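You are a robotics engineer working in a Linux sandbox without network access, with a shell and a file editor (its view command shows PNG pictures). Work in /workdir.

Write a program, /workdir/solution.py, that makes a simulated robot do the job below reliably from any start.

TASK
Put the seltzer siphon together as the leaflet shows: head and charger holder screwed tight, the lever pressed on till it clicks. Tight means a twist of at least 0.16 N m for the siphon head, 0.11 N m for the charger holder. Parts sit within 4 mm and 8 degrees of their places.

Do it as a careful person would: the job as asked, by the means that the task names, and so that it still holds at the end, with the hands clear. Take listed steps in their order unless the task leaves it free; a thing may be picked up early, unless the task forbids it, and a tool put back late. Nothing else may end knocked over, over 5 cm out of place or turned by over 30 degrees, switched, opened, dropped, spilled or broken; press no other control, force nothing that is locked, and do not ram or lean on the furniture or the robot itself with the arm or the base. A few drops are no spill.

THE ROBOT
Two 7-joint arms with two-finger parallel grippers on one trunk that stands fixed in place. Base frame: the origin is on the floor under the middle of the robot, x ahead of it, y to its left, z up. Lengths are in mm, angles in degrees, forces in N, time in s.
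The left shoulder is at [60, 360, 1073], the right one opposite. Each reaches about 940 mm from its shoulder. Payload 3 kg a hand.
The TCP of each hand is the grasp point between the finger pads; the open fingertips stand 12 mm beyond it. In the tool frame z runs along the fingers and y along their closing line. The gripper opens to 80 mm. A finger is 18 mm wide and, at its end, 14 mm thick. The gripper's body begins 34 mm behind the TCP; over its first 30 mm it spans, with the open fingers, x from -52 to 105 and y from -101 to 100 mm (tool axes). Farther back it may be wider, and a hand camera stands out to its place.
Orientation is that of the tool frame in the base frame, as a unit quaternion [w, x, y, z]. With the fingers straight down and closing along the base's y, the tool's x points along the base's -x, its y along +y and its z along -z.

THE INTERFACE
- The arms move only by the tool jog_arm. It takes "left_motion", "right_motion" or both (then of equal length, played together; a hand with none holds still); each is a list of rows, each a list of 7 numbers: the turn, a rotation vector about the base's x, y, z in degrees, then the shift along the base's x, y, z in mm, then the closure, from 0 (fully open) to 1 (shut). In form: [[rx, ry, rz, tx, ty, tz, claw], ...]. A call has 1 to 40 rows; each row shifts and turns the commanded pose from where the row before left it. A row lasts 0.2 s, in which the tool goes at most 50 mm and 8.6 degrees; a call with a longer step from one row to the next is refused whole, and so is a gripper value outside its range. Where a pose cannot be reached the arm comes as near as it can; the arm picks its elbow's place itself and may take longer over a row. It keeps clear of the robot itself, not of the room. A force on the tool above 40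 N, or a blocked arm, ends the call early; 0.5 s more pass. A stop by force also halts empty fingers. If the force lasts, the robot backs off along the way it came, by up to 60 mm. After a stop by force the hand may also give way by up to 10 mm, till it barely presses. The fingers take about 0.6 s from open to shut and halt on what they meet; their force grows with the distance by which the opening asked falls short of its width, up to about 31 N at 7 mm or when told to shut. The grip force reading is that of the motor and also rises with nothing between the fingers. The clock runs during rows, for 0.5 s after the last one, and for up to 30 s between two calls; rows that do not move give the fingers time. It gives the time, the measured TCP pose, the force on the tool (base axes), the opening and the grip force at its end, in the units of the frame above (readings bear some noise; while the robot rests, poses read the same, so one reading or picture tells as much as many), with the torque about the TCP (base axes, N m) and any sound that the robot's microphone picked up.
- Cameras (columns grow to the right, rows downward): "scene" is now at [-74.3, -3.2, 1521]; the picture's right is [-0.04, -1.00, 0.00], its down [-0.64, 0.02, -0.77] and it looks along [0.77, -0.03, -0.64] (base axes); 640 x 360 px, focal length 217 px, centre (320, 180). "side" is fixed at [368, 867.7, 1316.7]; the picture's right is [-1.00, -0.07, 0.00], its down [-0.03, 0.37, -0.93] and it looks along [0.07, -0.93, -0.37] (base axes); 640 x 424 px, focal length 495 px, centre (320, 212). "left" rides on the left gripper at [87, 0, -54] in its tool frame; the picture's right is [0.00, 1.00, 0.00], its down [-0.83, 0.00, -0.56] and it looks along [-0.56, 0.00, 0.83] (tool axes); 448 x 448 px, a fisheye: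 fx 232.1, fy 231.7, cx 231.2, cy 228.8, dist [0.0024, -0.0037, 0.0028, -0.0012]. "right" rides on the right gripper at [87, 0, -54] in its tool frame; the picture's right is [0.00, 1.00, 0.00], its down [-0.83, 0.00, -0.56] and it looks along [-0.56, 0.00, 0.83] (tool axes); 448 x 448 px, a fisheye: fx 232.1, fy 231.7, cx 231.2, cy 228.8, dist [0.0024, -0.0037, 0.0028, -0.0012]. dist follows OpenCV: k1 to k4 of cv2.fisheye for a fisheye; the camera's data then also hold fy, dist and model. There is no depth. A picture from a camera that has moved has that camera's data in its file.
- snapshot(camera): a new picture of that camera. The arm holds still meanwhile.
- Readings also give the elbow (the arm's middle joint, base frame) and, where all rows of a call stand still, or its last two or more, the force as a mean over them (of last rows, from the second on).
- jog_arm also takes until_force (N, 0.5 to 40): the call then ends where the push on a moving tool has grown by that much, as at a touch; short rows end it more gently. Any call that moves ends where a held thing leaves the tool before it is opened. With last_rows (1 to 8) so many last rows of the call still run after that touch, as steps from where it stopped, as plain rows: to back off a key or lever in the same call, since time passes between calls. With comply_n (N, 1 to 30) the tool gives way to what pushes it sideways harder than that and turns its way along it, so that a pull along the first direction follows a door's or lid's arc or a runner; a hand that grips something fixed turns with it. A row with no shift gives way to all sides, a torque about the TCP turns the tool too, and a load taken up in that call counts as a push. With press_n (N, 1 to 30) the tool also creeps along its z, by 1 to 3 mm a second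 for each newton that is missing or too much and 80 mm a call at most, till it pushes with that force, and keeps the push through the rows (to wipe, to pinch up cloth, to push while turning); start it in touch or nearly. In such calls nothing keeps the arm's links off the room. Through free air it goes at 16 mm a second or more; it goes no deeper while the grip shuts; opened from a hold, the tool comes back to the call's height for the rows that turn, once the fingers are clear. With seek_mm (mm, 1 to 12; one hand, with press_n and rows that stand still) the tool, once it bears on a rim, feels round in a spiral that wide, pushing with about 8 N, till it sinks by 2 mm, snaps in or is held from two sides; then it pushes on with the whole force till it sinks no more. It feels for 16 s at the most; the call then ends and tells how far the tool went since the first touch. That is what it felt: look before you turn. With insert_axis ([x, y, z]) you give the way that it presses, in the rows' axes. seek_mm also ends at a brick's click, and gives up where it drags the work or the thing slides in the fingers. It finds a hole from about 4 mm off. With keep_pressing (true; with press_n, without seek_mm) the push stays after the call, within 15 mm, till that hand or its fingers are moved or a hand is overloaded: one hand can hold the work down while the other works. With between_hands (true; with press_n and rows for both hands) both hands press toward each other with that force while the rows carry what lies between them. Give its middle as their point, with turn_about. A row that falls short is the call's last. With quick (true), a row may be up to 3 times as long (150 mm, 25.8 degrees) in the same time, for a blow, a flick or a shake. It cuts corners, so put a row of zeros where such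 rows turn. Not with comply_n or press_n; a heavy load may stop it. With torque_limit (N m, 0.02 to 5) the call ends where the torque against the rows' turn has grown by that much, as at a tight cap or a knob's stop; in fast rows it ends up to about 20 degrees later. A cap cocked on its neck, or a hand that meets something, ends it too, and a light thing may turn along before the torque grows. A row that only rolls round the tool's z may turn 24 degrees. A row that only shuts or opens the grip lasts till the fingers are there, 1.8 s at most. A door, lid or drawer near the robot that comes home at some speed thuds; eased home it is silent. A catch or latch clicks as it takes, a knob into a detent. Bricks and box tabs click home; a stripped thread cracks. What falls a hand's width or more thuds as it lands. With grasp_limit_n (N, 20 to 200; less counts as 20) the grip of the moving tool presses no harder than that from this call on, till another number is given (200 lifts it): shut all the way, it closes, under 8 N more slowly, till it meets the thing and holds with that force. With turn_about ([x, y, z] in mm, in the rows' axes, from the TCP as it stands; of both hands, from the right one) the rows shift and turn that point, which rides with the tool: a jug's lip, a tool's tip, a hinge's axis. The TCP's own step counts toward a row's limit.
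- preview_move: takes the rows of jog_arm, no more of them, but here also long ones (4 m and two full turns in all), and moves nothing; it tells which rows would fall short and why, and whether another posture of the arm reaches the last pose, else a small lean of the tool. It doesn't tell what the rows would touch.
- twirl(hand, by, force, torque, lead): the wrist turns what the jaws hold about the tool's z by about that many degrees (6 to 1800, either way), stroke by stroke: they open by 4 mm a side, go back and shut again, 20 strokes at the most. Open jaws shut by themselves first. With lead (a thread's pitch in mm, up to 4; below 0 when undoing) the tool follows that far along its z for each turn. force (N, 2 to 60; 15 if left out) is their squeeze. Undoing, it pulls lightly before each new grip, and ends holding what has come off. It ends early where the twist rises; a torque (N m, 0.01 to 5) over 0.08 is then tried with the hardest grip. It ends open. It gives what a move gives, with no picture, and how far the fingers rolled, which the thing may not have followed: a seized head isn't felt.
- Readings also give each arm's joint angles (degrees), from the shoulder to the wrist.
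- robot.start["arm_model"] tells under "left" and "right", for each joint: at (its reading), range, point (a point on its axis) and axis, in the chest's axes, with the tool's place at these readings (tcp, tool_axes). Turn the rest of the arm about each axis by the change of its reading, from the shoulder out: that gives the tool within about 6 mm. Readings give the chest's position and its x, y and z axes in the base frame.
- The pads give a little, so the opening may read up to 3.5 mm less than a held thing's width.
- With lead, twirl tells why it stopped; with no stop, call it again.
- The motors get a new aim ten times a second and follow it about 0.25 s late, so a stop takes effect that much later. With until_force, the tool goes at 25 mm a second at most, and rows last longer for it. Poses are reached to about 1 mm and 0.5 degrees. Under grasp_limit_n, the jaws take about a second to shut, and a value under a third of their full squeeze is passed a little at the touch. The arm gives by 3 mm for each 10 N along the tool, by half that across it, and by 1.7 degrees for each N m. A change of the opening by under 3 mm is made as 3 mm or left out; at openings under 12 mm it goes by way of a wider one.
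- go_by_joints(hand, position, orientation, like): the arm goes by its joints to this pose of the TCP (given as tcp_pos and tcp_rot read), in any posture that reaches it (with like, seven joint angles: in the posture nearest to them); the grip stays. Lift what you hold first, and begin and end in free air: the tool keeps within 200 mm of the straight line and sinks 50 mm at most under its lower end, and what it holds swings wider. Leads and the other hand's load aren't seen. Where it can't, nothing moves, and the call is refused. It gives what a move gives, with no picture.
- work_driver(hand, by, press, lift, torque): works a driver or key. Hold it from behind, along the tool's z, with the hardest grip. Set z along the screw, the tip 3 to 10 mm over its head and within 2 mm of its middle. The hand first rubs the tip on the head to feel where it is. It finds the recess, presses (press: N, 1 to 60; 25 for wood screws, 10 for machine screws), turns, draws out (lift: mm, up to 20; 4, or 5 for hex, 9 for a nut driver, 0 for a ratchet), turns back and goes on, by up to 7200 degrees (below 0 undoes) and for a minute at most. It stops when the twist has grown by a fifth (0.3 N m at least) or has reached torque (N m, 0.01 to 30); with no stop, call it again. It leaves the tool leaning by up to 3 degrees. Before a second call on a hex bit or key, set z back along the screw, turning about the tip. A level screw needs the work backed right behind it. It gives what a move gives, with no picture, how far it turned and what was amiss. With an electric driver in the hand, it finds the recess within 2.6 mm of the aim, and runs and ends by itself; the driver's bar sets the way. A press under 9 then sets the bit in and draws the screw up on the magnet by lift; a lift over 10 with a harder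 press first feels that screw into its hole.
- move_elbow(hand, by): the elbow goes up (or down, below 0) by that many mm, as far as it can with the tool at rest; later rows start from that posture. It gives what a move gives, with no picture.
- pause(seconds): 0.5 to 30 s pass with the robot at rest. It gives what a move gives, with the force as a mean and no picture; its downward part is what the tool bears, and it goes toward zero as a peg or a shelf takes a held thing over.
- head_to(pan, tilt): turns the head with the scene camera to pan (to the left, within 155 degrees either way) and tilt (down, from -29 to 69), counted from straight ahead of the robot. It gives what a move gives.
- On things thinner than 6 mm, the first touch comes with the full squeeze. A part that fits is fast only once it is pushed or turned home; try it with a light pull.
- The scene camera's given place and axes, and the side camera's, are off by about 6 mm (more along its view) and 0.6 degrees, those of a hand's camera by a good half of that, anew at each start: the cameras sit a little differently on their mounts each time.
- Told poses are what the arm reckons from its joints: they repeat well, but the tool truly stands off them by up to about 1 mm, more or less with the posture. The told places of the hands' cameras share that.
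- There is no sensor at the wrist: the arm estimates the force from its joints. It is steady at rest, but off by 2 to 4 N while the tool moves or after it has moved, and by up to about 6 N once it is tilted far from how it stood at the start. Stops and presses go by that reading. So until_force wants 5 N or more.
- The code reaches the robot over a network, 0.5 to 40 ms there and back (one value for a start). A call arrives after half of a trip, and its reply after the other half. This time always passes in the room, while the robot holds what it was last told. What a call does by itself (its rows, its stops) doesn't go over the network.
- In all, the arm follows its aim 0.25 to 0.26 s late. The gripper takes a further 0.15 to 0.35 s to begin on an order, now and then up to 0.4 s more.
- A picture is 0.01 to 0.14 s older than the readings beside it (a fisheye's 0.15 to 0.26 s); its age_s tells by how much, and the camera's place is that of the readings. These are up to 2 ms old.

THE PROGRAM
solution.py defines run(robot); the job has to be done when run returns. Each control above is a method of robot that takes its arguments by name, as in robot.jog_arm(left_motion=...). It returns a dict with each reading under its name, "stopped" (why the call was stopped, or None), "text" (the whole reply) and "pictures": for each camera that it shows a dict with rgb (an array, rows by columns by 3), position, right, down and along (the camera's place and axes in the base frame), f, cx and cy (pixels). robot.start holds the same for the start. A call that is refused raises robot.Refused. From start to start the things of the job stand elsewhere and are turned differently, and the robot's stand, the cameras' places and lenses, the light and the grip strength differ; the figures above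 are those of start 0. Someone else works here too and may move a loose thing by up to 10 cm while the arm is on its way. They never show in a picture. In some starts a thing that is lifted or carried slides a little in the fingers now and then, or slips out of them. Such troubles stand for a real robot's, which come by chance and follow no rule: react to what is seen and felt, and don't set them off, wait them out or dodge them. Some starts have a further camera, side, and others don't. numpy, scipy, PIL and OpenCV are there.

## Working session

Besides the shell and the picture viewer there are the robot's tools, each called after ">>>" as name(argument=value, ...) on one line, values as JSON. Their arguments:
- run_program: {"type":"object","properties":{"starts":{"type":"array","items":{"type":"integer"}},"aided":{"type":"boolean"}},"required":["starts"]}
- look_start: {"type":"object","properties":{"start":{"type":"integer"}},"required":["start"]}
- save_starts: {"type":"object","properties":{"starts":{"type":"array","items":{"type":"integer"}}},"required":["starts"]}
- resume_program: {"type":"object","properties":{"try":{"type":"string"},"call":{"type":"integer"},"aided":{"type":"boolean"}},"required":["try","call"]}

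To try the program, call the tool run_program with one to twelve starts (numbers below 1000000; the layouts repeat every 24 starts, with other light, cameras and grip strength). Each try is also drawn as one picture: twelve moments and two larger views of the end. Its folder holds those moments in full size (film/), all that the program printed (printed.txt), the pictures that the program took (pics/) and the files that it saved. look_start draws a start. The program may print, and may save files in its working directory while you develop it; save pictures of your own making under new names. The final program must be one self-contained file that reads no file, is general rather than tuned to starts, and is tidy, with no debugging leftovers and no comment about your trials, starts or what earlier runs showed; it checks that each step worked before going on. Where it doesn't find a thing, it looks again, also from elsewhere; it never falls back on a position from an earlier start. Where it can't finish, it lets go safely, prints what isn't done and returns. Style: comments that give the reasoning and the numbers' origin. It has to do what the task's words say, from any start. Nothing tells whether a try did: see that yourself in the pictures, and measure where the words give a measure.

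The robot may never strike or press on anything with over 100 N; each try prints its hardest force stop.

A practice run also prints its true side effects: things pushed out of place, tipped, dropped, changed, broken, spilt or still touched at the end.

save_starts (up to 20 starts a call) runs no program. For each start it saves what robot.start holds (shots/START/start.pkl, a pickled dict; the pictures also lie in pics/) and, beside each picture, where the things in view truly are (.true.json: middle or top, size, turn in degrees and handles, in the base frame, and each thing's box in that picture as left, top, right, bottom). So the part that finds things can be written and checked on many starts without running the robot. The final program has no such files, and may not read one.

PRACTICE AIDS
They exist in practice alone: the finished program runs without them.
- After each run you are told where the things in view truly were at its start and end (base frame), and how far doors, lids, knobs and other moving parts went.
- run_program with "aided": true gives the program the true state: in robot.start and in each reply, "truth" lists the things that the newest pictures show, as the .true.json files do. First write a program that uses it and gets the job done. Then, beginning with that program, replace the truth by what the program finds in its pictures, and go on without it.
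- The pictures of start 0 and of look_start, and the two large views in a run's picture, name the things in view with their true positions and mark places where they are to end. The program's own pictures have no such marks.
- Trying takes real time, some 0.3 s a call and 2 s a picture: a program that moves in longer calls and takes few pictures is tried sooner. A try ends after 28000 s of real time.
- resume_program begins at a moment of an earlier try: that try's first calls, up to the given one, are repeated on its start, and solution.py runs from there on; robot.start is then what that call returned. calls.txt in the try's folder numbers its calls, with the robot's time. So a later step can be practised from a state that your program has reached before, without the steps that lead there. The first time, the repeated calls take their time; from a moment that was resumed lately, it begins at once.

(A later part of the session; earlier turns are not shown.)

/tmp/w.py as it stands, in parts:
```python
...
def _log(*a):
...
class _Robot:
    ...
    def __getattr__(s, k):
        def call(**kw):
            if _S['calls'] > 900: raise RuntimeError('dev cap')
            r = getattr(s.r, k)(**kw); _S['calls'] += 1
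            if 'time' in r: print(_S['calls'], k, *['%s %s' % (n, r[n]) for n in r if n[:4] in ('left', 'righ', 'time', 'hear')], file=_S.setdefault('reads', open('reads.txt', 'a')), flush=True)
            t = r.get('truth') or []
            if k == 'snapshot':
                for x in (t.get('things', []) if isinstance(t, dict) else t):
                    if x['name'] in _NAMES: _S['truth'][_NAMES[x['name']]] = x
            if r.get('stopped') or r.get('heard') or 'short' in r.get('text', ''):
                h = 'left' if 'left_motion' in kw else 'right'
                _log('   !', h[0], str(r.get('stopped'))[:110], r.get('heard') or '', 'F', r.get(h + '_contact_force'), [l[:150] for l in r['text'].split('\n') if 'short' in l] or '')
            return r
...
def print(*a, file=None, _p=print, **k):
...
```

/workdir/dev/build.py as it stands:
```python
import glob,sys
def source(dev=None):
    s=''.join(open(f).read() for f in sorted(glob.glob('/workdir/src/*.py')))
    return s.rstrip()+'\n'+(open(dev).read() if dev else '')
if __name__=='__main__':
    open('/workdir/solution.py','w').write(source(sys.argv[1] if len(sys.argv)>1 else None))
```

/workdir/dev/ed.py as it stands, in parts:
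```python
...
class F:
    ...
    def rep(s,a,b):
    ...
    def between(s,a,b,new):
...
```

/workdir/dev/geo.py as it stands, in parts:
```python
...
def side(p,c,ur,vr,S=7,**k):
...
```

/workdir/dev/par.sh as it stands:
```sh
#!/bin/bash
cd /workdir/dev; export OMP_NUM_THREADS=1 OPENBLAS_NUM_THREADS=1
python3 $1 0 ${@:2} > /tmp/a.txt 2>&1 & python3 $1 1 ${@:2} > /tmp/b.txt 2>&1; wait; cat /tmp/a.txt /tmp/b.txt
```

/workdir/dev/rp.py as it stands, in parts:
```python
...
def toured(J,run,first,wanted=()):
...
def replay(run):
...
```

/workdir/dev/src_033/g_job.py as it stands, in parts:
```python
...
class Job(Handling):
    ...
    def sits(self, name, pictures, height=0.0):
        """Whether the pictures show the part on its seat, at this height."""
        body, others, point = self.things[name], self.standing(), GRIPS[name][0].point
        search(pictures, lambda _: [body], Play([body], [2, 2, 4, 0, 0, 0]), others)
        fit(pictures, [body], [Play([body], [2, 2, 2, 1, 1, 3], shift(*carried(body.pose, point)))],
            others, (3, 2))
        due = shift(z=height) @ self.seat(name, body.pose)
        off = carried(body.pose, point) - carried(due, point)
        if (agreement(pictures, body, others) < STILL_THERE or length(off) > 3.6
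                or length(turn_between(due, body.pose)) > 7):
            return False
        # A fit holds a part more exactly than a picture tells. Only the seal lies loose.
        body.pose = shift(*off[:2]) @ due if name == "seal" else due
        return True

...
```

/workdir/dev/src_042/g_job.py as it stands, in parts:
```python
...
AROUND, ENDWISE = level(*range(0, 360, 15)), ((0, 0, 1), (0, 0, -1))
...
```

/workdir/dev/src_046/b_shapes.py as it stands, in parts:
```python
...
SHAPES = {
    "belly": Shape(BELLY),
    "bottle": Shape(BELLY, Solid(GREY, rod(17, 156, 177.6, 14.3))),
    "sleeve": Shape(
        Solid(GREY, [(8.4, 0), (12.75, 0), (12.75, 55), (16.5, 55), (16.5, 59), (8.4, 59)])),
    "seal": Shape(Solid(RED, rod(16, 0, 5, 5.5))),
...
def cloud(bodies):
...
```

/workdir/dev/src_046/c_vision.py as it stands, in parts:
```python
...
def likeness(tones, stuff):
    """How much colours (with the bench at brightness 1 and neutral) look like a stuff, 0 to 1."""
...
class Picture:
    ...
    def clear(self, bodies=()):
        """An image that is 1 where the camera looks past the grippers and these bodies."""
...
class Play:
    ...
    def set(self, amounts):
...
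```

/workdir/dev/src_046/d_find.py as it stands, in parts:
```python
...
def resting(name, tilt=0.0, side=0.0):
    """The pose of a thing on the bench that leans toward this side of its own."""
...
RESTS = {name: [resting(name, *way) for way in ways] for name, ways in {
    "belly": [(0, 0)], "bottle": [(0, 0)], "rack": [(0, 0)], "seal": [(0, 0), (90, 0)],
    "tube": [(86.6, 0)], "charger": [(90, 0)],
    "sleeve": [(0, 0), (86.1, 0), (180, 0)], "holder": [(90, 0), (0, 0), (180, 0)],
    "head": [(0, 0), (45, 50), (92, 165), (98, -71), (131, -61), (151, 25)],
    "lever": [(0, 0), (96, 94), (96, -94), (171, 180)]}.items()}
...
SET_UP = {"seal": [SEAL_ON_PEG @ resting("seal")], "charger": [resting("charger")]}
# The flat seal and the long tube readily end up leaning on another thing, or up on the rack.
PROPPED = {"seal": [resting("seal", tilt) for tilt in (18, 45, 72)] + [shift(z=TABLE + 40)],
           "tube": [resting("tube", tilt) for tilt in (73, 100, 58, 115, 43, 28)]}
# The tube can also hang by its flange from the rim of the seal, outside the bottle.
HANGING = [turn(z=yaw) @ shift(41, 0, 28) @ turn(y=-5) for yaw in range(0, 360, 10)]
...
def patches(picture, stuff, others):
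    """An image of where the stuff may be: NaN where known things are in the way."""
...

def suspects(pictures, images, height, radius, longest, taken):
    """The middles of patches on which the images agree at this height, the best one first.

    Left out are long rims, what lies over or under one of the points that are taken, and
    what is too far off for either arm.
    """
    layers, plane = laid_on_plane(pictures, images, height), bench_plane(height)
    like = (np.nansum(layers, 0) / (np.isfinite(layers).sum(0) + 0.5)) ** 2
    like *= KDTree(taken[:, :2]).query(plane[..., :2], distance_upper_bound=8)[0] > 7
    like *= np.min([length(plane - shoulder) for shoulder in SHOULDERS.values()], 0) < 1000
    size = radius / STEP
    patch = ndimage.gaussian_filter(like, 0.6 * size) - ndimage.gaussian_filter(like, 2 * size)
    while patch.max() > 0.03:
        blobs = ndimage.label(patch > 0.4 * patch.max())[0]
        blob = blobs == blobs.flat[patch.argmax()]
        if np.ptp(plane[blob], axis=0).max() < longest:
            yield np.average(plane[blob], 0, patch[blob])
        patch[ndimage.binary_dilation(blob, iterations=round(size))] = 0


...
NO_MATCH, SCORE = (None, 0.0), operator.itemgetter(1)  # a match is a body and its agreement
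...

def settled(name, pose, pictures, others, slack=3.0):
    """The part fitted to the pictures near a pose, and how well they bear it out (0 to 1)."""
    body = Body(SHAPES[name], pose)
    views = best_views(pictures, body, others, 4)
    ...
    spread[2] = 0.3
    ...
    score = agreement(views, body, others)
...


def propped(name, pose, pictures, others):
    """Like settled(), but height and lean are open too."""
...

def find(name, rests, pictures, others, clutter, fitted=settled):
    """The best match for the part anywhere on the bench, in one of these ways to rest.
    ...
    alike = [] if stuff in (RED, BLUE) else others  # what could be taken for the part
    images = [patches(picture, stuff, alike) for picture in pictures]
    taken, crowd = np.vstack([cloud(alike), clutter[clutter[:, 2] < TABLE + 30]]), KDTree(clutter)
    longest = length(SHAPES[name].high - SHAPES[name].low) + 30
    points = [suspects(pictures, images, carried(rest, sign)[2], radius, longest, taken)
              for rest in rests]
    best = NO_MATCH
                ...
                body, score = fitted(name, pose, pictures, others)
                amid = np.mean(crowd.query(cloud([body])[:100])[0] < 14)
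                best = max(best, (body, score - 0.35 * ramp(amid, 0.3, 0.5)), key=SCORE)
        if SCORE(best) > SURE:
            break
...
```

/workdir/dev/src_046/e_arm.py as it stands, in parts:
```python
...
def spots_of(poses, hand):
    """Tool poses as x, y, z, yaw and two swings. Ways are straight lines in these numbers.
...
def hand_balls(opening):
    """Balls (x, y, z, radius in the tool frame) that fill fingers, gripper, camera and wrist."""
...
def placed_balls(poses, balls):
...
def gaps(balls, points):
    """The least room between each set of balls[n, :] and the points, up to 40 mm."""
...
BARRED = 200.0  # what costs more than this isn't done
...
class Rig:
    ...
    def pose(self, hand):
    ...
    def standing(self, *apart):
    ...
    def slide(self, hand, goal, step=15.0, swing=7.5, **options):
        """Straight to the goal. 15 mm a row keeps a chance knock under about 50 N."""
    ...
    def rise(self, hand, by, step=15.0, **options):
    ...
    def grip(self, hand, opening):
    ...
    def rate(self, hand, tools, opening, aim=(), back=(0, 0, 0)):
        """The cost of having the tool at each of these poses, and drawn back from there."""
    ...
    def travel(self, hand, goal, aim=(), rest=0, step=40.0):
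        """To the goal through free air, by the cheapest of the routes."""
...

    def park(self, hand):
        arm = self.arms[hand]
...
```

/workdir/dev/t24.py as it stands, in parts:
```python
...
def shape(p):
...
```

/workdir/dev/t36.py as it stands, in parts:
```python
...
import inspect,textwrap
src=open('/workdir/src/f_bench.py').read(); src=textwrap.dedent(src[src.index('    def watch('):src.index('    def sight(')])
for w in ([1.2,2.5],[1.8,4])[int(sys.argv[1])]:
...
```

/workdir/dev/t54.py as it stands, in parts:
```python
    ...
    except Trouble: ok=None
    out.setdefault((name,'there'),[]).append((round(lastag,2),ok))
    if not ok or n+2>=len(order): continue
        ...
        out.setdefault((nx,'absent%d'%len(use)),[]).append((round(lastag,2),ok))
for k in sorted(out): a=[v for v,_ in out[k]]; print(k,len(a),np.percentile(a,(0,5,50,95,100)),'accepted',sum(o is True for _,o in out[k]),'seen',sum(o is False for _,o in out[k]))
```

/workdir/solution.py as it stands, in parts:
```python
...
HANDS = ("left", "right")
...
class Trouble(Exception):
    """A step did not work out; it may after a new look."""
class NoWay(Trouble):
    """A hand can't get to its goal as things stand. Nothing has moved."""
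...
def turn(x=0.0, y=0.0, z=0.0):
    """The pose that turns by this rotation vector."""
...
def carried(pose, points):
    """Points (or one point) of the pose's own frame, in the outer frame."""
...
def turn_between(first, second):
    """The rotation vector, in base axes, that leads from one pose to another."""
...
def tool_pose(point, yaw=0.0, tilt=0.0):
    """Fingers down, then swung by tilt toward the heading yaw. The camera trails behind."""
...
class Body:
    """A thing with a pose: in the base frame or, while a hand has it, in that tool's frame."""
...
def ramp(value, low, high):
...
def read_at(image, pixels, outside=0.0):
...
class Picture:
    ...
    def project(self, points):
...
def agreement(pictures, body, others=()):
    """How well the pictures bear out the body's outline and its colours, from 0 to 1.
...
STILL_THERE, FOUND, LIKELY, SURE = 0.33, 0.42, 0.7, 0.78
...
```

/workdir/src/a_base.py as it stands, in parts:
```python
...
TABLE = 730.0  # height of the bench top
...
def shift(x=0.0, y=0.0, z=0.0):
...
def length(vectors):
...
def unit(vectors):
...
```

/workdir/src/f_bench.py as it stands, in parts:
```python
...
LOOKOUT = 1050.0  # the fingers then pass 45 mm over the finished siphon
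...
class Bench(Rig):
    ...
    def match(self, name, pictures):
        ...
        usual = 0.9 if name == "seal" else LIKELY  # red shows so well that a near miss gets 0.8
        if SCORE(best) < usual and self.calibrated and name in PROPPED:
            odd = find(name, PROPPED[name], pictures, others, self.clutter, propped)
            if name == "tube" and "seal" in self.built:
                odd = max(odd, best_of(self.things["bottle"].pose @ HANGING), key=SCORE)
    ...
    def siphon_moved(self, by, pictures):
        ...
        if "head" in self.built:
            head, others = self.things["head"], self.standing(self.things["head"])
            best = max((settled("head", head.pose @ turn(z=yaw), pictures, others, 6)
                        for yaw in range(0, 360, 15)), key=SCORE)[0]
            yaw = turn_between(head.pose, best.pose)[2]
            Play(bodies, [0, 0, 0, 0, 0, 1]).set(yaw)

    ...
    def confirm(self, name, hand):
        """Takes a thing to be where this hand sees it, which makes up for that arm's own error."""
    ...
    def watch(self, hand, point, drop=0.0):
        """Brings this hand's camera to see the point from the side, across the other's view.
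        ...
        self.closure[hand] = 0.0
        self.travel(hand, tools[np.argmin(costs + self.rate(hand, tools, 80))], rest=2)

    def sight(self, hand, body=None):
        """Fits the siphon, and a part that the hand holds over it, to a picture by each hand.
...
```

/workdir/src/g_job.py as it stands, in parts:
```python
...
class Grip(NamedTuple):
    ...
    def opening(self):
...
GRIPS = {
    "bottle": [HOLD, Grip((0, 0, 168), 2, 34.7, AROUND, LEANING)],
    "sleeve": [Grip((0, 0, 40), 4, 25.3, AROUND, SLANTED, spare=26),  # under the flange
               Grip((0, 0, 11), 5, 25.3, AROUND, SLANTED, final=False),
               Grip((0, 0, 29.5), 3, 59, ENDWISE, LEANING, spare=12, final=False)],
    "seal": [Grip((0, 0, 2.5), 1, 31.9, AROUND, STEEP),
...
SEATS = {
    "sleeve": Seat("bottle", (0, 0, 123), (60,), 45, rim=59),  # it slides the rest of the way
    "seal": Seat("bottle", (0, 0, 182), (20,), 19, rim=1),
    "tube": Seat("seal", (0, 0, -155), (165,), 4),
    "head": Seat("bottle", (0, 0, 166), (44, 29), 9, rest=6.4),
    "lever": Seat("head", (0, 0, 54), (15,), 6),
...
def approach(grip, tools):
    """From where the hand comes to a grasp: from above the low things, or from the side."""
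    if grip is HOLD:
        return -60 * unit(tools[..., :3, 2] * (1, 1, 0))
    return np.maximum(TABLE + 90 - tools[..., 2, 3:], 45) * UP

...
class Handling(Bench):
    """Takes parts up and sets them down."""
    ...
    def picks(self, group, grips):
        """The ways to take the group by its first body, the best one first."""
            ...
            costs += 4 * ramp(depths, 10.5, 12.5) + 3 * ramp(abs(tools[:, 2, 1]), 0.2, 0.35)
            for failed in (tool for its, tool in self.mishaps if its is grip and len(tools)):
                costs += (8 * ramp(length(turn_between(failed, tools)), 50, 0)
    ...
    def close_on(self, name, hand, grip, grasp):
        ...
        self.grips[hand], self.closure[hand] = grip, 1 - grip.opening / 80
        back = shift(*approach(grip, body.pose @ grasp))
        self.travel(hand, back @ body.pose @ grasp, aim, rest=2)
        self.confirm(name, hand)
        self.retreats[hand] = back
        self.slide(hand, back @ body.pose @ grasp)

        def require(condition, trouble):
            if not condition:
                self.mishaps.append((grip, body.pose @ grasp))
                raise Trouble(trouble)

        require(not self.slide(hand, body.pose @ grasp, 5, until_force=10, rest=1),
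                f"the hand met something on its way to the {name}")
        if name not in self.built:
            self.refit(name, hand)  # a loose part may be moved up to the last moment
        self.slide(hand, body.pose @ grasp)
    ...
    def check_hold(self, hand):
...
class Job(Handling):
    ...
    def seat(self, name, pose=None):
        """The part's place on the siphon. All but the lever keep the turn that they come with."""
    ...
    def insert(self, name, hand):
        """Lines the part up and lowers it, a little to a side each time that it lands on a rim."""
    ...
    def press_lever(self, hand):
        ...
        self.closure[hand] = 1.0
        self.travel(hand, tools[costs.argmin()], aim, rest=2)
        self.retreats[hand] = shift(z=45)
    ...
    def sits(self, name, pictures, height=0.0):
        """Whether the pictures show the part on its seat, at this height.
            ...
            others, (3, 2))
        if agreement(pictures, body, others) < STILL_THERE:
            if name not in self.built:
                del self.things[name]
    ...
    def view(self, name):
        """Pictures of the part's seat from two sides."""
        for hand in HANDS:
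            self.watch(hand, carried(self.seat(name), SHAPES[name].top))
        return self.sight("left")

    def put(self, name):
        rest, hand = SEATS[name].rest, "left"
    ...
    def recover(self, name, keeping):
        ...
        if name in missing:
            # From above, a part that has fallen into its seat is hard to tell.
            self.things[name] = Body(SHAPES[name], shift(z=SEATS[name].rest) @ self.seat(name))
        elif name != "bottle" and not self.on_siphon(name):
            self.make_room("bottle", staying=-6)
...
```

```bash
cd /workdir; cat > /tmp/e.py <<'EOF'
import sys; sys.path.insert(0,'dev')
from ed import F
with F('src/d_find.py') as f:
    f.rep('''# The flat seal and the long tube readily end up leaning on another thing, or up on the rack.
PROPPED = {"seal": [resting("seal", tilt) for tilt in (18, 45, 72)] + [shift(z=TABLE + 40)],
           "tube": [resting("tube", tilt) for tilt in (73, 100, 58, 115, 43, 28)]}
''','''# A fallen part may also end up on the rack, or leaning on that or on another thing.
ON_RACK = {name: [shift(z=40) @ rest for rest in RESTS[name]]
           for name in ("sleeve", "seal", "lever", "holder")}
PROPPED = {name: [resting(name, tilt) for tilt in tilts] for name, tilts in {
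    "sleeve": (25, 50, 130, 155), "seal": (18, 45, 72), "tube": (73, 100, 58, 115, 43, 28)}.items()}
''')
    f.rep('''def suspects(''','''def patches_on(rack, picture, stuff, others):
    """Like patches(), but with the rack as a background, against which plain stuff shows well."""
    image = patches(picture, stuff, [rack, *others])
    within = cv2.erode(picture.clear(others) - picture.clear([rack, *others]), np.ones((11, 11)))
    return np.where(within > 0, likeness(picture.tones, stuff), image).astype(np.float32)


def suspects(''')
    f.rep('''    images = [patches(picture, stuff, alike) for picture in pictures]
    taken,''','''    images = [patches(picture, stuff, alike) for picture in pictures]
    for rack in [body for body in alike if body.shape is SHAPES["rack"] and fitted is propped]:
        alike = [body for body in alike if body is not rack]
        images = [patches_on(rack, picture, stuff, alike) for picture in pictures]
    taken,''')
with F('src/f_bench.py') as f:
    f.rep('''        if SCORE(best) < usual and self.calibrated and name in PROPPED:
            odd = find(name, PROPPED[name], pictures, others, self.clutter, propped)
''','''        if SCORE(best) < usual and self.calibrated:
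            rests = ON_RACK.get(name, []) + PROPPED.get(name, [])
            odd = find(name, rests, pictures, others, self.clutter, propped)
''')
EOF
python3 /tmp/e.py; cd dev; cat > t55.py <<'EOF'
from rp import *
import vt
run='045s157'; J=replay(run); print(len(J.clutter))
J.things['bottle'].pose=shift(600,180,TABLE); del J.things['sleeve']
f0=vt.find
def f(name,*a):
    t=time.time(); r=f0(name,*a); print('  find',name,len(a),r[0] and (r[0].middle,r[0].pose[:3,2]),round(r[1],2),'%.1fs'%(time.time()-t), r[0] and np.percentile(KDTree(J.clutter).query(cloud([r[0]])[:100])[0],(10,30,50)),flush=True); return r
vt.find=f
for first in (64,90,119,145,169):
    J.things.pop('sleeve',None); print(first,toured(J,run,first))
    if first==64: pickle.dump({k:b.pose for k,b in J.things.items()},open('/tmp/157.pkl','wb'))
c=J.clutter; n=c[length(c[:,:2]-(735,450))<45]; print(np.unique(n[:,2],return_counts=True))
name='sleeve'; body=J.things[name]
for p in J.picks([body],GRIPS[name])[:5]: print(p.cost,p.hand,GRIPS[name].index(p.grip),spots_of(body.pose@p.grasp,p.hand))
EOF
python3 t55.py
```

```text
17449
  find belly 4 (array([594.62, 182.79, 808.  ]), array([0., 0., 1.])) 0.69 0.2s [153.83 174.   191.99]
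  find sleeve 4 (array([508.15,  85.95, 744.73]), array([ 0.99, -0.12,  0.07])) 0.32 5.9s [301.92 313.59 317.33]
  find sleeve 5 (array([779.72, 186.04, 782.7 ]), array([-0.38,  0.92,  0.06])) 0.81 6.7s [114.47 125.98 133.19]
  find head 4 (array([ 640.15, -223.62,  761.75]), array([0., 0., 1.])) 0.62 18.1s [230.8  238.81 245.16]
64 []
  find tube 4 (array([756.85, 550.07, 739.38]), array([-0.67,  0.74,  0.06])) 0.49 5.7s [ 8.98 16.91 30.13]
  find sleeve 4 (array([779.15, 445.03, 744.73]), array([-0.92,  0.39,  0.07])) 0.56 4.5s [ 6.5  14.38 19.54]
  find sleeve 5 (array([779.99, 187.24, 782.58]), array([-0.38,  0.92,  0.06])) 0.85 23.7s [113.78 126.74 132.95]
  find head 4 (array([ 640.68, -223.17,  761.75]), array([0., 0., 1.])) 0.67 22.5s [231.38 239.11 244.89]
90 []
  find sleeve 4 (array([527.12,  88.06, 744.73]), array([ 0.02, -1.  ,  0.07])) 0.3 5.5s [285.67 296.73 305.55]
  find sleeve 5 (array([779.89, 186.16, 782.72]), array([-0.38,  0.93,  0.05])) 0.78 36.8s [114.81 125.96 133.09]
  find head 4 (array([ 639.66, -223.3 ,  761.75]), array([0., 0., 1.])) 0.62 18.4s [231.15 239.1  245.7 ]
119 []
  find sleeve 4 (array([779.06, 445.25, 744.73]), array([-0.92,  0.39,  0.07])) 0.6 4.6s [ 6.69 14.5  19.52]
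  find sleeve 5 (array([780.15, 187.03, 782.32]), array([-0.38,  0.92,  0.05])) 0.8 30.5s [114.36 126.45 132.85]
  find head 4 (array([ 640.65, -223.3 ,  761.75]), array([0., 0., 1.])) 0.67 21.7s [231.09 239.11 244.83]
145 []
  find sleeve 4 (array([1003.04, -239.87,  744.73]), array([-0.99,  0.09,  0.07])) 0.36 5.2s [ 6.91 12.81 18.25]
  find sleeve 5 (array([779.52, 186.24, 783.25]), array([-0.37,  0.92,  0.08])) 0.82 7.1s [114.72 127.23 132.97]
  find head 4 (array([ 640.36, -223.84,  761.75]), array([0., 0., 1.])) 0.65 20.5s [230.59 238.64 244.75]
169 []
(array([736., 744., 752., 760., 768., 776., 784., 792., 800., 808., 816., 824.]), array([21, 16, 22, 29, 43, 36, 50, 45, 47, 59, 71, 59]))
4.260495371516378 left 0 [[774.99 197.45 787.79 -68.     0.   -24.  ]]
5.33755822056639 left 0 [[774.74 198.07 787.41 -68.    -0.   -35.  ]]
6.124954062084451 left 0 [[774.54 198.57 786.96 -68.    -0.   -45.  ]]
7.4239154104041605 left 1 [[785.1  172.43 785.23 -68.    -0.   -45.  ]]
7.4357907785584185 left 0 [[774.37 198.98 786.43 112.    -0.    55.  ]]
```

```bash
cd /workdir; cat > /tmp/e.py <<'EOF'
import sys; sys.path.insert(0,'dev')
from ed import F
with F('src/d_find.py') as f:
    f.rep('''                amid = np.mean(crowd.query(cloud([body])[:100])[0] < 14)
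                best = max(best, (body, score - 0.35 * ramp(amid, 0.3, 0.5)), key=SCORE)
''','''                room = np.median(crowd.query(cloud([body])[:100])[0])
                score -= 0.35 * ramp(room, 20 if score > LIKELY else 36, 14)
                best = max(best, (body, score), key=SCORE)
''')
    f.rep('''def settled(''','''def flange_shows(picture, sleeve):
    """Whether a picture from above shows the sleeve's flange, rather than an empty neck.

    Their outlines are alike, but the flange is brighter than the bench and the neck is dark inside.
    """
    ring = carried(sleeve.pose, 11.5 * np.array(AROUND) + sleeve.shape.top)
    return np.percentile(read_at(picture.tones[..., 0], picture.project(ring)), 25) > 0.65


def settled(''')
    f.rep('''def propped(''','''def turned_head(pose, pictures, others):
    """The pose of a head that is at this place, but may be turned any way."""
    return max((settled("head", pose @ turn(z=yaw), pictures, others, 6)
                for yaw in range(0, 360, 15)), key=SCORE)[0].pose


def propped(''')
with F('src/e_arm.py') as f:
    f.rep('''    def park(self, hand):''','''    def travel_to_best(self, hand, goals, costs, aim=()):
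        """To the cheapest of the goals that a way leads to, coming to rest there."""
        for n in np.argsort(costs)[:6]:
            with contextlib.suppress(NoWay):
                if costs[n] < BARRED:
                    return self.travel(hand, goals[n], aim, rest=2)
        raise NoWay(f"no free way for the {hand} hand")

    def park(self, hand):''')
with F('src/f_bench.py') as f:
    f.rep('''            head, others = self.things["head"], self.standing(self.things["head"])
            best = max((settled("head", head.pose @ turn(z=yaw), pictures, others, 6)
                        for yaw in range(0, 360, 15)), key=SCORE)[0]
            yaw = turn_between(head.pose, best.pose)[2]
''','''            head = self.things["head"]
            yaw = turn_between(head.pose, turned_head(head.pose, pictures, self.standing(head)))[2]
''')
    f.rep('''        self.travel(hand, tools[np.argmin(costs + self.rate(hand, tools, 80))], rest=2)''',
          '''        self.travel_to_best(hand, tools, costs + self.rate(hand, tools, 80))''')
with F('src/g_job.py') as f:
    f.rep('''    """From where the hand comes to a grasp: from above the low things, or from the side."""''',
          '''    """From where the hand comes to a grasp: from above the glasses (88 mm), or from the side."""''')
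    f.rep('TABLE + 90 - tools','TABLE + 108 - tools')
    f.rep('''            for failed in (tool for''','''            # Under the spout a hand may have room enough, but no way up.
            raised = np.vstack([hand_balls(grip.opening)] * 3)
            raised = placed_balls(tools, raised)
            for failed in (tool for''')
    f.rep('''            raised = np.vstack([hand_balls(grip.opening)] * 3)
            raised = placed_balls(tools, raised)
''','''            raised = np.hstack([placed_balls(shift(z=z) @ tools, hand_balls(grip.opening))
                                for z in (130, 175, 220)])
            costs += 15 * (gaps(raised, cloud(self.standing(*group))) < 5)
''')
    f.between('''        back = shift(*approach(grip, body.pose @ grasp))
''','''        require(not self.slide(hand, body.pose @ grasp, 5''','''        back = shift(*approach(grip, body.pose @ grasp))

        def require(condition, trouble):
            if not condition:
                self.mishaps.append((grip, body.pose @ grasp))
                raise Trouble(trouble)

        try:
            self.travel(hand, back @ body.pose @ grasp, aim, rest=2)
        except NoWay as trouble:
            require(False, trouble)
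        self.confirm(name, hand)
        self.retreats[hand] = back
        self.slide(hand, back @ body.pose @ grasp)
''')
    f.rep('''        self.travel(hand, tools[costs.argmin()], aim, rest=2)''','''        self.travel_to_best(hand, tools, costs, aim)''')
    f.rep('''        if agreement(pictures, body, others) < STILL_THERE:
''','''        if (agreement(pictures, body, others) < STILL_THERE
                or name == "sleeve" and not flange_shows(pictures[0], body)):
''')
    f.rep('''        """Pictures of the part's seat from two sides."""
        for hand in HANDS:
            self.watch(hand, carried(self.seat(name), SHAPES[name].top))
        return self.sight("left")
''','''        """Pictures of the part's seat from two sides; of the sleeve's, the first is from above."""
        top = carried(self.seat(name), SHAPES[name].top)
        if name == "sleeve":
            self.travel("left", tool_pose((*top[:2], LOOKOUT), -60), rest=2)
        else:
            self.watch("left", top)
        self.watch("right", top)
        return self.sight("left")

    def look_in_seat(self, name):
        """Looks whether a missing part has fallen into its seat, which is hard to tell from above.

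        Both pictures have to bear that out: in one, what is behind the seat can pass for the part.
        """
        pictures, rest = self.view(name), SEATS[name].rest
        body = self.things[name] = Body(SHAPES[name], shift(z=rest) @ self.seat(name))
        if name == "head":
            body.pose = turned_head(body.pose, pictures, [])
        self.sits(name, pictures, rest)
        if min(agreement([picture], body, self.standing()) for picture in pictures) < FOUND:
            del self.things[name]
            raise Trouble(f"the {name} is nowhere to be seen")
''')
    f.rep('''            # From above, a part that has fallen into its seat is hard to tell.
            self.things[name] = Body(SHAPES[name], shift(z=SEATS[name].rest) @ self.seat(name))
''','''            self.look_in_seat(name)
''')
EOF
cat dev/ed.py; python3 /tmp/e.py; grep -n "def close_on" -A34 src/g_job.py; python3 dev/build.py; awk 'length>100' solution.py; cd dev; python3 t50.py | head -4
```

```text
# tiny editing helpers: with F('src/x.py') as f: f.rep(a,b); f.between(a,b,new)
class F:
    def __init__(s,p): s.p='/workdir/'+p; s.s=open(s.p).read()
    def __enter__(s): return s
    def __exit__(s,t,*a):
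        if t is None: open(s.p,'w').write(s.s)
    def rep(s,a,b):
        assert s.s.count(a)==1,(s.s.count(a),a)
        s.s=s.s.replace(a,b)
    def between(s,a,b,new):
        i=s.s.index(a); j=s.s.index(b,i+1) if b else len(s.s); s.s=s.s[:i]+new+s.s[j:]
234:    def close_on(self, name, hand, grip, grasp):
235-        """Brings the hand to the grasp and shuts it."""
236-        body = self.things[name]
237-        aim = [body, *self.supports(body), *(self.siphon if name in self.built else ())]
238-        self.grips[hand], self.closure[hand] = grip, 1 - grip.opening / 80
239-        back = shift(*approach(grip, body.pose @ grasp))
240-
241-        def require(condition, trouble):
242-            if not condition:
243-                self.mishaps.append((grip, body.pose @ grasp))
244-                raise Trouble(trouble)
245-
246-        try:
247-            self.travel(hand, back @ body.pose @ grasp, aim, rest=2)
248-        except NoWay as trouble:
249-            require(False, trouble)
250-        self.confirm(name, hand)
251-        self.retreats[hand] = back
252-        self.slide(hand, back @ body.pose @ grasp)
253-        require(not self.slide(hand, body.pose @ grasp, 5, until_force=10, rest=1),
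254-                f"the hand met something on its way to the {name}")
255-        if name not in self.built:
256-            self.refit(name, hand)  # a loose part may be moved up to the last moment
257-        self.slide(hand, body.pose @ grasp)
258-        require(self.short_of(hand, body.pose @ grasp) < 3, f"the hand can't get to the {name}")
259-        self.grip(hand, 0)
260-        # The pads give, and most of all where only their tips reach a flat part.
261-        require(-5 < self.opening(hand) - grip.width < 2.8,
262-                f"the fingers didn't close on the {name} as they should")
263-
264-    def take(self, name, plan):
265-        self.close_on(name, plan.hand, plan.grip, plan.grasp)
266-        self.grasps[plan.hand], change = plan.grasp, inverse(self.things[name].pose @ plan.grasp)
267-        for body in self.group(name):
268-            body.pose, body.hand = change @ body.pose, plan.hand
[] {'bottle': array([618.82,   2.78, 730.  ,   0.  ,   0.  ,  -1.4 ]), 'rack': array([809.73, 213.12, 730.  ,   0.  ,   0.  ,  69.44]), 'peg': array([687.82, 116.91, 730.  ,   0.  ,   0.  ,  -3.94]), 'head': array([ 618.82,    2.78,  896.  ,   -0.  ,   -0.  , -143.4 ]), 'holder': array([ 847.28,   21.92,  745.6 , -102.15,   40.24,  102.15]), 'charger': array([739.97, -26.62, 730.  ,   0.  ,   0.  ,  -6.69]), 'lever': array([ 603.74, -124.43,  730.  ,    0.  ,    0.  ,  174.53])} 538.0
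inf None
detour 0.8380872174387262 right [[ 624.64 -126.43  744.     84.53    0.     -0.  ]] 1
goal cost [array([0.]), array([0.])] (array([[ 13.69,  30.3 ,   8.92, 113.68,  -7.56,  36.56, -57.05]]), array([0.]))
```

```bash
cd /workdir/dev; python3 - <<'EOF'
s=open('t54.py').read()
s=s[:s.index("    out.setdefault((name,'there')")]+'''    if name in J.things:
        out.setdefault((name,'far'),[]).append((ag(Ps[1:],J.things[name],J.standing()),ok))
'''+s[s.index('for k in sorted(out)'):]
open('t56.py','w').write(s)
EOF
./par.sh t56.py | sort; (time ./par.sh t12.py) 2>&1 | tail -32 | cut -c1-220
```

```text
('charger', 'far') 21 [0.27 0.5  0.77 0.93 0.95] accepted 21 seen 0
('charger', 'far') 21 [0.34 0.44 0.76 0.84 0.86] accepted 21 seen 0
('head', 'far') 20 [0.65 0.67 0.73 0.84 0.84] accepted 20 seen 0
('head', 'far') 27 [0.63 0.66 0.74 0.79 0.83] accepted 26 seen 1
('holder', 'far') 21 [0.23 0.36 0.72 0.91 0.97] accepted 21 seen 0
('holder', 'far') 21 [0.52 0.55 0.71 0.87 0.91] accepted 21 seen 0
('lever', 'far') 14 [0.25 0.33 0.63 0.87 0.88] accepted 9 seen 5
('lever', 'far') 16 [0.2  0.28 0.59 0.87 0.88] accepted 11 seen 5
('seal', 'far') 21 [0.74 0.75 0.9  0.96 0.96] accepted 21 seen 0
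('seal', 'far') 29 [0.41 0.7  0.9  0.95 0.95] accepted 29 seen 0
('sleeve', 'far') 22 [0.39 0.52 0.67 0.78 0.81] accepted 22 seen 0
('sleeve', 'far') 29 [0.47 0.53 0.72 0.81 0.83] accepted 29 seen 0
('tube', 'far') 24 [0.48 0.51 0.75 0.86 0.92] accepted 20 seen 4
('tube', 'far') 31 [0.29 0.31 0.78 0.92 0.92] accepted 29 seen 2
0 19s [bottle r30/0->[650.  60.]] sle l2/24 sea r0/12 tub l0/12 hea r1/12 hold['r19'] lev r1/0 cha l1/12 INF [holder r12/23->[ 678. -140.]] hol r6/35 hold['r17']
2 11s sle l2/24 sea l1/12 tub r1/24 hea r2/12 hold['l20'] lev r3/24 cha r0/0 hol r6/35 hold['l17']
4 12s [bottle r19/0->[585. 140.]] sle l2/24 sea r0/0 tub l1/12 hea r1/12 hold['r20'] lev r1/0 cha r0/0 hol r6/45 hold['l18']
6 11s [bottle r31/12->[634. 180.]] sle l2/24 sea l0/0 tub l0/12 hea r2/24 hold['r19'] lev l3/24 cha l0/0 hol r8/24 hold['r17']
8 19s [bottle r31/0->[669. -20.]] sle l2/12 sea l4/12 tub r0/12 hea r1/0 hold['r19'] lev r0/0 cha l0/12 INF [holder r12/23->[669. 200.]] hol l6/45 hold['r17']
10 9s [bottle r27/0->[643. 100.]] sle l3/35 sea r1/12 tub l3/35 hea r1/0 hold['l20'] lev r4/35 cha r1/12 hol r6/45 hold['l17']
12 18s sle l2/24 sea l0/0 tub l1/12 hea r3/35 hold['l20'] lev r2/0 cha l0/0 r22/12 [holder r7/12->[612.  92.]] hol l6/35 hold['r17']
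14 20s [bottle r26/0->[ 621. -160.]] sle l2/12 sea l0/0 tub l1/12 hea r1/12 hold['l20'] lev l1/0 cha l1/24 l21/12 [holder l6/0->[592.  60.]] hol l6/35 hold['r20']
16 10s [bottle r26/0->[725.  40.]] sle l2/12 sea l0/0 tub l0/0 hea r1/12 hold['r19'] lev r2/0 cha l0/0 hol r6/45 hold['l18']
18 18s [bottle l33/0->[650.  40.]] sle l2/24 sea l1/0 tub l1/12 hea r1/0 hold['l19'] lev r0/0 cha r5/35 r191/35 [holder r8/24->[ 622. -140.]] hol r6/35 hold['l17']
20 10s [bottle l20/0->[650.  60.]] sle l2/24 sea r0/12 tub l1/0 hea r2/12 hold['l20'] lev r2/0 cha r1/0 hol r9/24 hold['l18']
22 22s [bottle l24/12->[627. 120.]] sle l2/24 sea r1/12 tub l1/24 hea r1/0 hold['r22'] lev r1/0 cha r0/0 r21/12 [holder r6/0->[ 647. -120.]] hol r6/35 hold['l19']
1 12s [bottle r23/12->[607. 140.]] sle l2/24 sea r0/0 tub l0/12 hea r1/12 hold['r20'] INF [lever r3/24->[ 586. -120.]] lev l0/0 cha r1/0 hol r8/24 hold['l19']
3 10s sle l2/24 sea r0/0 tub l1/12 hea r1/0 hold['r19'] lev r1/0 cha r2/24 hol r6/45 hold['r17']
5 11s [bottle r37/12->[750. -20.]] sle l2/24 sea r0/0 tub l1/12 hea r1/12 hold['r20'] lev l6/12 cha r3/35 hol r6/35 hold['l17']
7 21s [bottle l22/12->[640. -80.]] sle l2/24 sea l1/12 tub l0/12 hea r1/12 hold['r19'] lev r2/0 cha l0/12 r84/12 [holder r6/12->[600. 160.]] hol l6/35 hold['l17']
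9 12s [bottle l25/0->[613. 160.]] sle l2/24 sea r0/0 tub l1/24 hea r1/0 hold['r19'] lev r4/0 cha l0/12 hol r6/45 hold['r17']
11 11s [bottle r17/0->[649.   0.]] sle l2/12 sea l0/12 tub r1/12 hea r1/0 hold['l19'] lev r0/0 cha r0/0 hol r6/35 hold['l17']
13 20s [bottle r29/0->[ 616. -120.]] sle l2/12 sea l0/0 tub l1/0 hea r2/0 hold['l20'] lev l5/12 cha l0/0 r84/12 [holder r7/12->[624. 140.]] hol l6/35 hold['r17']
15 13s [bottle r31/0->[605. -20.]] sle l2/24 sea r1/12 tub l1/12 hea r1/0 hold['l19'] INF [lever r2/0->[ 590. -185.]] lev r0/0 cha r2/24 hol l7/35 hold['l17']
17 10s [bottle r28/12->[650. -60.]] sle l4/24 sea r0/12 tub r1/12 hea r1/12 hold['l19'] lev r3/12 cha l1/24 hol r6/35 hold['l17']
19 21s [bottle l25/12->[595. 140.]] sle l2/24 sea r0/0 tub l0/12 hea r1/0 hold['r20'] lev l1/12 cha l0/0 INF [holder r7/12->[595. -72.]] hol r6/35 hold['r17']
21 19s [bottle l35/12->[ 628. -160.]] sle l2/12 sea l1/12 tub l1/12 hea r1/12 hold['l19'] lev l5/24 cha l0/12 INF [holder r13/31->[608.  -0.]] hol l6/35 hold['l17']
23 12s [bottle r36/12->[645. 180.]] sle l2/12 sea r0/12 tub l1/0 hea r1/12 hold['r20'] lev l2/0 cha l0/12 hol r7/35 hold['r22']

real	3m7.857s
user	6m0.468s
sys	0m0.494s
```

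```bash
cd /workdir; cat > /tmp/e.py <<'EOF'
import sys; sys.path.insert(0,'dev')
from ed import F
with F('src/g_job.py') as f:
    f.between('''    def look_in_seat(''','''    def put(self''','''    def look_in_seat(self, name):
        """Looks whether a missing part has fallen into its seat. The survey can hardly tell."""
        pictures, rest = self.view(name), SEATS[name].rest
        body = self.things[name] = Body(SHAPES[name], shift(z=rest) @ self.seat(name))
        if name == "head":
            body.pose = turned_head(body.pose, pictures, [])
        self.sits(name, pictures, rest)
        # In one picture, what is behind an empty seat can pass for a slim part of its colour.
        if name in ("tube", "charger") and any(agreement([picture], body, self.standing()) < FOUND
                                               for picture in pictures):
            del self.things[name]
            raise Trouble(f"the {name} is nowhere to be seen")

''')
EOF
python3 /tmp/e.py; cat dev/drop4.py; cat dev/sum.py
```

```text
# lets go of some parts in mid-air the first time that they are carried, to practise the recovery
_rng = np.random.default_rng(); _todo = {'seal', 'tube'}
_carry = Handling.carry
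def _dropping(self, name, place):
    if name in _todo:
        _todo.remove(name); h = self.things[name].hand
        for _ in range(30):
            p = (_rng.uniform(self.edge + 90, 790), _rng.uniform(-330, 120))
            T = shift(*p, 45) @ grounded(name, turn(z=_rng.uniform(-60, 60)) @ turn(*_rng.choice([-55, -40, 40, 55]) * (self.pose(h)[:3, 0] if name == 'lever' else self.pose(h)[:3, 1])) @ self.pose(h) @ self.things[name].pose)
            goal = T @ inverse(self.things[name].pose)
            if self.rate(h, goal[None], 60)[0] < 6 and not any(b.covers(T[:3, 3]) for b in self.standing()):
                try: _carry(self, name, T)
                except NoWay: continue
                self.grip(h, self.opening(h) + 35); self.now = self.robot.pause(seconds=4); _log('DROP', name); self.rise(h, 40); self.grip(h, 0)
                self.check_hold(h)
    _carry(self, name, place)
Handling.carry = _dropping
# compact digest of runs: sum.py 029 [starts]
import sys,glob,re,numpy as np
for d in sorted(glob.glob('/workdir/runs/%s_start*'%sys.argv[1]),key=lambda s:int(s.split('start')[1])):
    if sys.argv[2:] and d.split('start')[1] not in sys.argv[2:]: continue
    L=open(d+'/log.txt').read().split('\n'); out=[]; cur=''
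    for l in L:
        w=l.split()
        if len(w)<3: continue
        sc=re.findall(r'\[([\d., ]+)\]$',l); sc=[float(x) for x in sc[0].split(',')] if sc and w[2] in('confirm','sight','inspect') else []
        if w[2]=='take': cur=w[3]; out.append('|'+cur[:3]+':'+w[4][0])
        if w[2]=='PRINT' and 'together' not in l: out.append('<%s %s>'%(w[0],' '.join(w[4:])))
        if w[2]=='survey' and '[]' not in l[:50]: out.append('MISSING'+l.split('missing')[1].split('edge')[0])
        if w[2]=='confirm' and sc and sc[0]<.55: out.append('conf(%s %s %.2f)'%(w[3],w[5][:6],sc[0]))
        if w[2]=='sight' and sc and sc[0]<.6: out.append('bot(%s %.2f)'%(w[3],sc[0]))
        if w[2]=='sight' and sc[1:] and max(sc[1:])<.55: out.append('held(%s %.2f)'%(w[3],max(sc[1:])))
        if 'slid' in l:
            v=np.array(re.findall(r'slid \[([^\]]*)\]',l)[0].split(),float)
            if abs(v).max()>3.5 and not any(o.startswith('slid') for o in out[-2:]): out.append('slid(%s %s)'%(w[3],' '.join('%.0f'%x for x in v)))
        if w[2]=='sank':
            h=re.findall(r'sank \[(?:np.float64\()?([-\d.]+)',l); out.append('v'+(h[0] if h and float(h[0])>-50 else ''))
        if w[2]=='inspect':
            v=np.array(re.findall(r'off \[([^\]]*)\]',l)[0].split(),float); t=float(re.findall(r'turn ([\d.]+)',l)[0])
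            if 'False' in l or np.hypot(*v[:2])>2.2 or v[2]<-2 or t>3.5 or sc[0]<.55: out.append('insp(%s %s t%.0f %.2f)'%(w[3][:3],v,t,sc[0]))
        if w[2]=='stroke' and (',' in l and l.count(',')>1 or 'True' in l): out.append('%s%s'%(w[5],l[l.rindex('['):].replace(' ','')))
        if w[2]=='!' and 'as much as was asked' not in l and 'torque grew' not in l and 'snap' not in l: out.append('!%s(%s)'%(w[0],' '.join(w[3:])[:170]))
        if w[2]=='end;': out.append(' '.join([w[1]]+w[3:]))
    print(d.split('_')[-1],*out)
```

```bash
cd /workdir; cat > dev/drop5.py <<'EOF'
# lets go of the sleeve over the rack, and of two parts just over their seats, to practise the recovery
_rng = np.random.default_rng(); _rack = [1]; _todo = set(_rng.choice(['sleeve', 'tube', 'head', 'lever', 'charger', 'holder'], 2, replace=False))
_carry = Handling.carry
def _release(self, h, name, back):
    self.grip(h, self.opening(h) + 22); self.now = self.robot.pause(seconds=3); _log('DROP', name); self.slide(h, shift(*back) @ self.pose(h)); self.grip(h, 0); self.check_hold(h)
def _dropping(self, name, place):
    if name == 'sleeve' and _rack:
        _rack.pop(); h = self.things[name].hand; rack = self.things['rack'].pose
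        to = unit((rack - self.pose(h) @ self.things[name].pose)[:3, 3] * (1, 1, 0))
        self.slide(h, shift(*turn(z=_rng.uniform(-100, 100))[:3, :3] @ to * _rng.uniform(7, 14)) @ self.pose(h) @ turn(y=_rng.uniform(-6, 6)))
        _release(self, h, name, -40 * self.pose(h)[:3, 2])
    _carry(self, name, place)
Handling.carry = _dropping
_line = Job.line_up
def _lined(self, name, hand, within, aside=(0, 0)):
    _line(self, name, hand, within, aside)
    if within == 1 and name in _todo:
        _todo.remove(name); self.rise(hand, -8, 3); _release(self, hand, name, -25 * self.pose(hand)[:3, 2])
Job.line_up = _lined
EOF
cat dev/wrap.py dev/drop5.py > /tmp/w.py; sed -i "s/> 900: raise/> 1200: raise/" /tmp/w.py; python3 dev/build.py /tmp/w.py; python3 -c "import solution"; cp -r src dev/src_047
```

```text
(no output)
```

>>> run_program(starts=[159,160,161,162,163,164,150,157], aided=true)

```text
start 159: the simulator could not run this start; take another

start 160: the simulator could not run this start; take another

start 161: the simulator could not run this start; take another

start 162: the simulator could not run this start; take another

start 163: the simulator could not run this start; take another

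start 164: the simulator could not run this start; take another

start 150: the simulator could not run this start; take another

start 157: the simulator could not run this start; take another
```

```bash
cd /workdir; df -h . /tmp | cat; du -sh runs shots dev; ls -d runs/04[5-9]*; free -m; ps aux --sort=-%mem | head -5 | cut -c1-160; wc solution.py
```

```text
Filesystem      Size  Used Avail Use% Mounted on
/dev/vda        252G   14G   68G  17% /
/dev/vda        252G   14G   68G  17% /
12G	runs
93M	shots
6.0M	dev
runs/045_start148
runs/045_start149
runs/045_start150
runs/045_start151
runs/045_start152
runs/045_start153
runs/045_start154
runs/045_start155
runs/045_start156
runs/045_start157
runs/045_start158
runs/045_start159
runs/046_start150
runs/046_start157
runs/046_start159
runs/046_start160
runs/046_start161
runs/046_start162
runs/046_start163
runs/046_start164
               total        used        free      shared  buff/cache   available
Mem:            3984         383        3582          13         282        3601
Swap:              0           0           0
USER       PID %CPU %MEM    VSZ   RSS TTY      STAT START   TIME COMMAND
root         1  0.4  0.3  67344 14952 ?        S<Ll  2026   5:21 /process_api --firecracker-init --addr 0.0.0.0:2024 --max-ws-buffer-size 32768 --block-local-co
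agent      451  0.0  0.1   6212  5164 ?        Ss    2026   0:01 bash /dev/fd/3
agent    16012  0.0  0.1   7112  4208 ?        R    02:28   0:00 ps aux --sort=-%mem
  2362  14889 120665 solution.py
```

```bash
cd /workdir; for d in runs/046*; do echo $d $(ls $d | wc -l) $(ls $d | grep -v "^k" | tr '\n' ' '); done; python3 dev/sum.py 046 2>&1 | cut -c1-1500
```

```text
runs/046_start150 65 log.txt pics printed.txt reads.txt solution.py
runs/046_start157 119 log.txt pics printed.txt reads.txt solution.py
runs/046_start159 77 log.txt pics printed.txt reads.txt solution.py
runs/046_start160 107 log.txt pics printed.txt reads.txt solution.py
runs/046_start161 64 log.txt pics printed.txt reads.txt solution.py
runs/046_start162 72 log.txt pics printed.txt reads.txt solution.py
runs/046_start163 69 log.txt pics printed.txt reads.txt solution.py
runs/046_start164 64 log.txt pics printed.txt reads.txt solution.py
start150 |bot:r v |sle:l <c42 the sleeve isn't where it was> |sle:l <c78 the part has slipped out of the fingers> |sle:l v |sle:r <c159 the part has slipped out of the fingers>
start157 |bot:r v |sle:l <c50 the part has slipped out of the fingers> |sle:l v |sle:l v30.8 |sea:l v9.6 |tub:l v1.9 insp(tub [-4.  -0.6 -0.7] t0 0.78) <c160 the tube doesn't sit in its place> insp(tub [-3.6  0.  -0.6] t0 0.82) insp(tub [-3.5  0.2 -0.8] t0 0.82) |hea:r v21.3 bot(k53 0.55) v21.2 v7.4 716[-0.11,0.35,-0.12] <c301 head is tight: 0.46 N m after 716 degrees.> |lev:r v2.6 v-3.4 |cha:l <c354 the part has slipped out of the fingers> MISSING ['charger']  |hol:r v |hol:r !c458(r stopped in row 6 (right hand): the held thing left the tool; the commanded pose is now the measured one F [-0.8, 1.0, 0.7]) <c458 the right hand didn't arrive: stopped in row 6 (right hand): the held thing left the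 tool; the commanded pose is now the measured one>
start159 |bot:l v |sle:l <c50 the part has slipped out of the fingers> |sle:l v |sle:l v31.9 insp(sle [ 1.5  2.5 -3.4] t2 0.68) |sea:l v9.3 |tub:l slid(k35 4 -5 2 -2 -1 2) v0.1 |hea:r v6.7 723[0.03,0.29,0.48,-0.15] <c248 head is tight: 0.46 N m after 723 degrees.> |lev:r v |lev:r <c288 the part has slipped out of the fingers>
start160 |bot:r v |sle:l <c71 the part has slipped out of the fingers> |sle:l v30.3 |sea:l v9.0 |tub:l v-1.1 |hea:r v44.3 held(k51 0.44) slid(k51 6 -7 -17 -9 -8 1) <c206 the part can't be made out in the fingers> held(k56 0.34) slid(k56 8 -9 -16 -10 -9 2) <c223 the part can't be made out in the fingers> <c227 the right hand didn't arrive: it fell short> held(k61 0.36) slid(k61 11 -12 -18 -10 -10 3) <c244 the part can't be made out in the fingers> v |hea:l v5.3 719[-0.16,0.26,-0.12] <c352 head is tight: 0.38 N m after 719 degrees.> |lev:r <c359 the lever lies on another side than it seemed to> |lev:r v2.6 v-2.9 |cha:l v0.3 |hol:r
start161 |bot:l v |sle:l <c50 the part has slipped out of the fingers> |bot:l v !c95(r stopped in row 1 (right hand): the arm was blocked (forearm on something outside); the commanded pose is now t F [0.2, 0.2, 1.1]) |sle:r <c110 the part has slipped out of the fingers> conf(k43 sleeve 0.14) |sle:l <c160 the sleeve isn't where it was>
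start162 |bot:l v |sle:l <c50 the part has slipped out of the fingers> conf(k21 sleeve 0.30) |sle:l <c77 the sleeve isn't where it was> conf(k30 sleeve 0.32) |sle:l <c102 the sleeve isn't where it was> conf(k39 sleeve 0.36) |sle:l <c130 the sleeve isn't where it was> conf(k49 sleeve 0.31) |sle:l <c156 the sleeve isn't where it was> conf(k58 sleeve 0.39) |sle:l <c184 the sleeve isn't where it was>
start163 |bot:l v |sle:l <c50 the part has slipped out of the fingers> |sle:l <c97 the part has slipped out of the fingers> MISSING ['sleeve']  |sea:r v9.8 |tub:l v2.8 |hea:r
start164 |bot:l v |sle:l <c71 the part has slipped out of the fingers> |sle:l v |sle:r <c131 the part has slipped out of the fingers> conf(k51 sleeve 0.30) |sle:l <c181 the sleeve isn't where it was>
```

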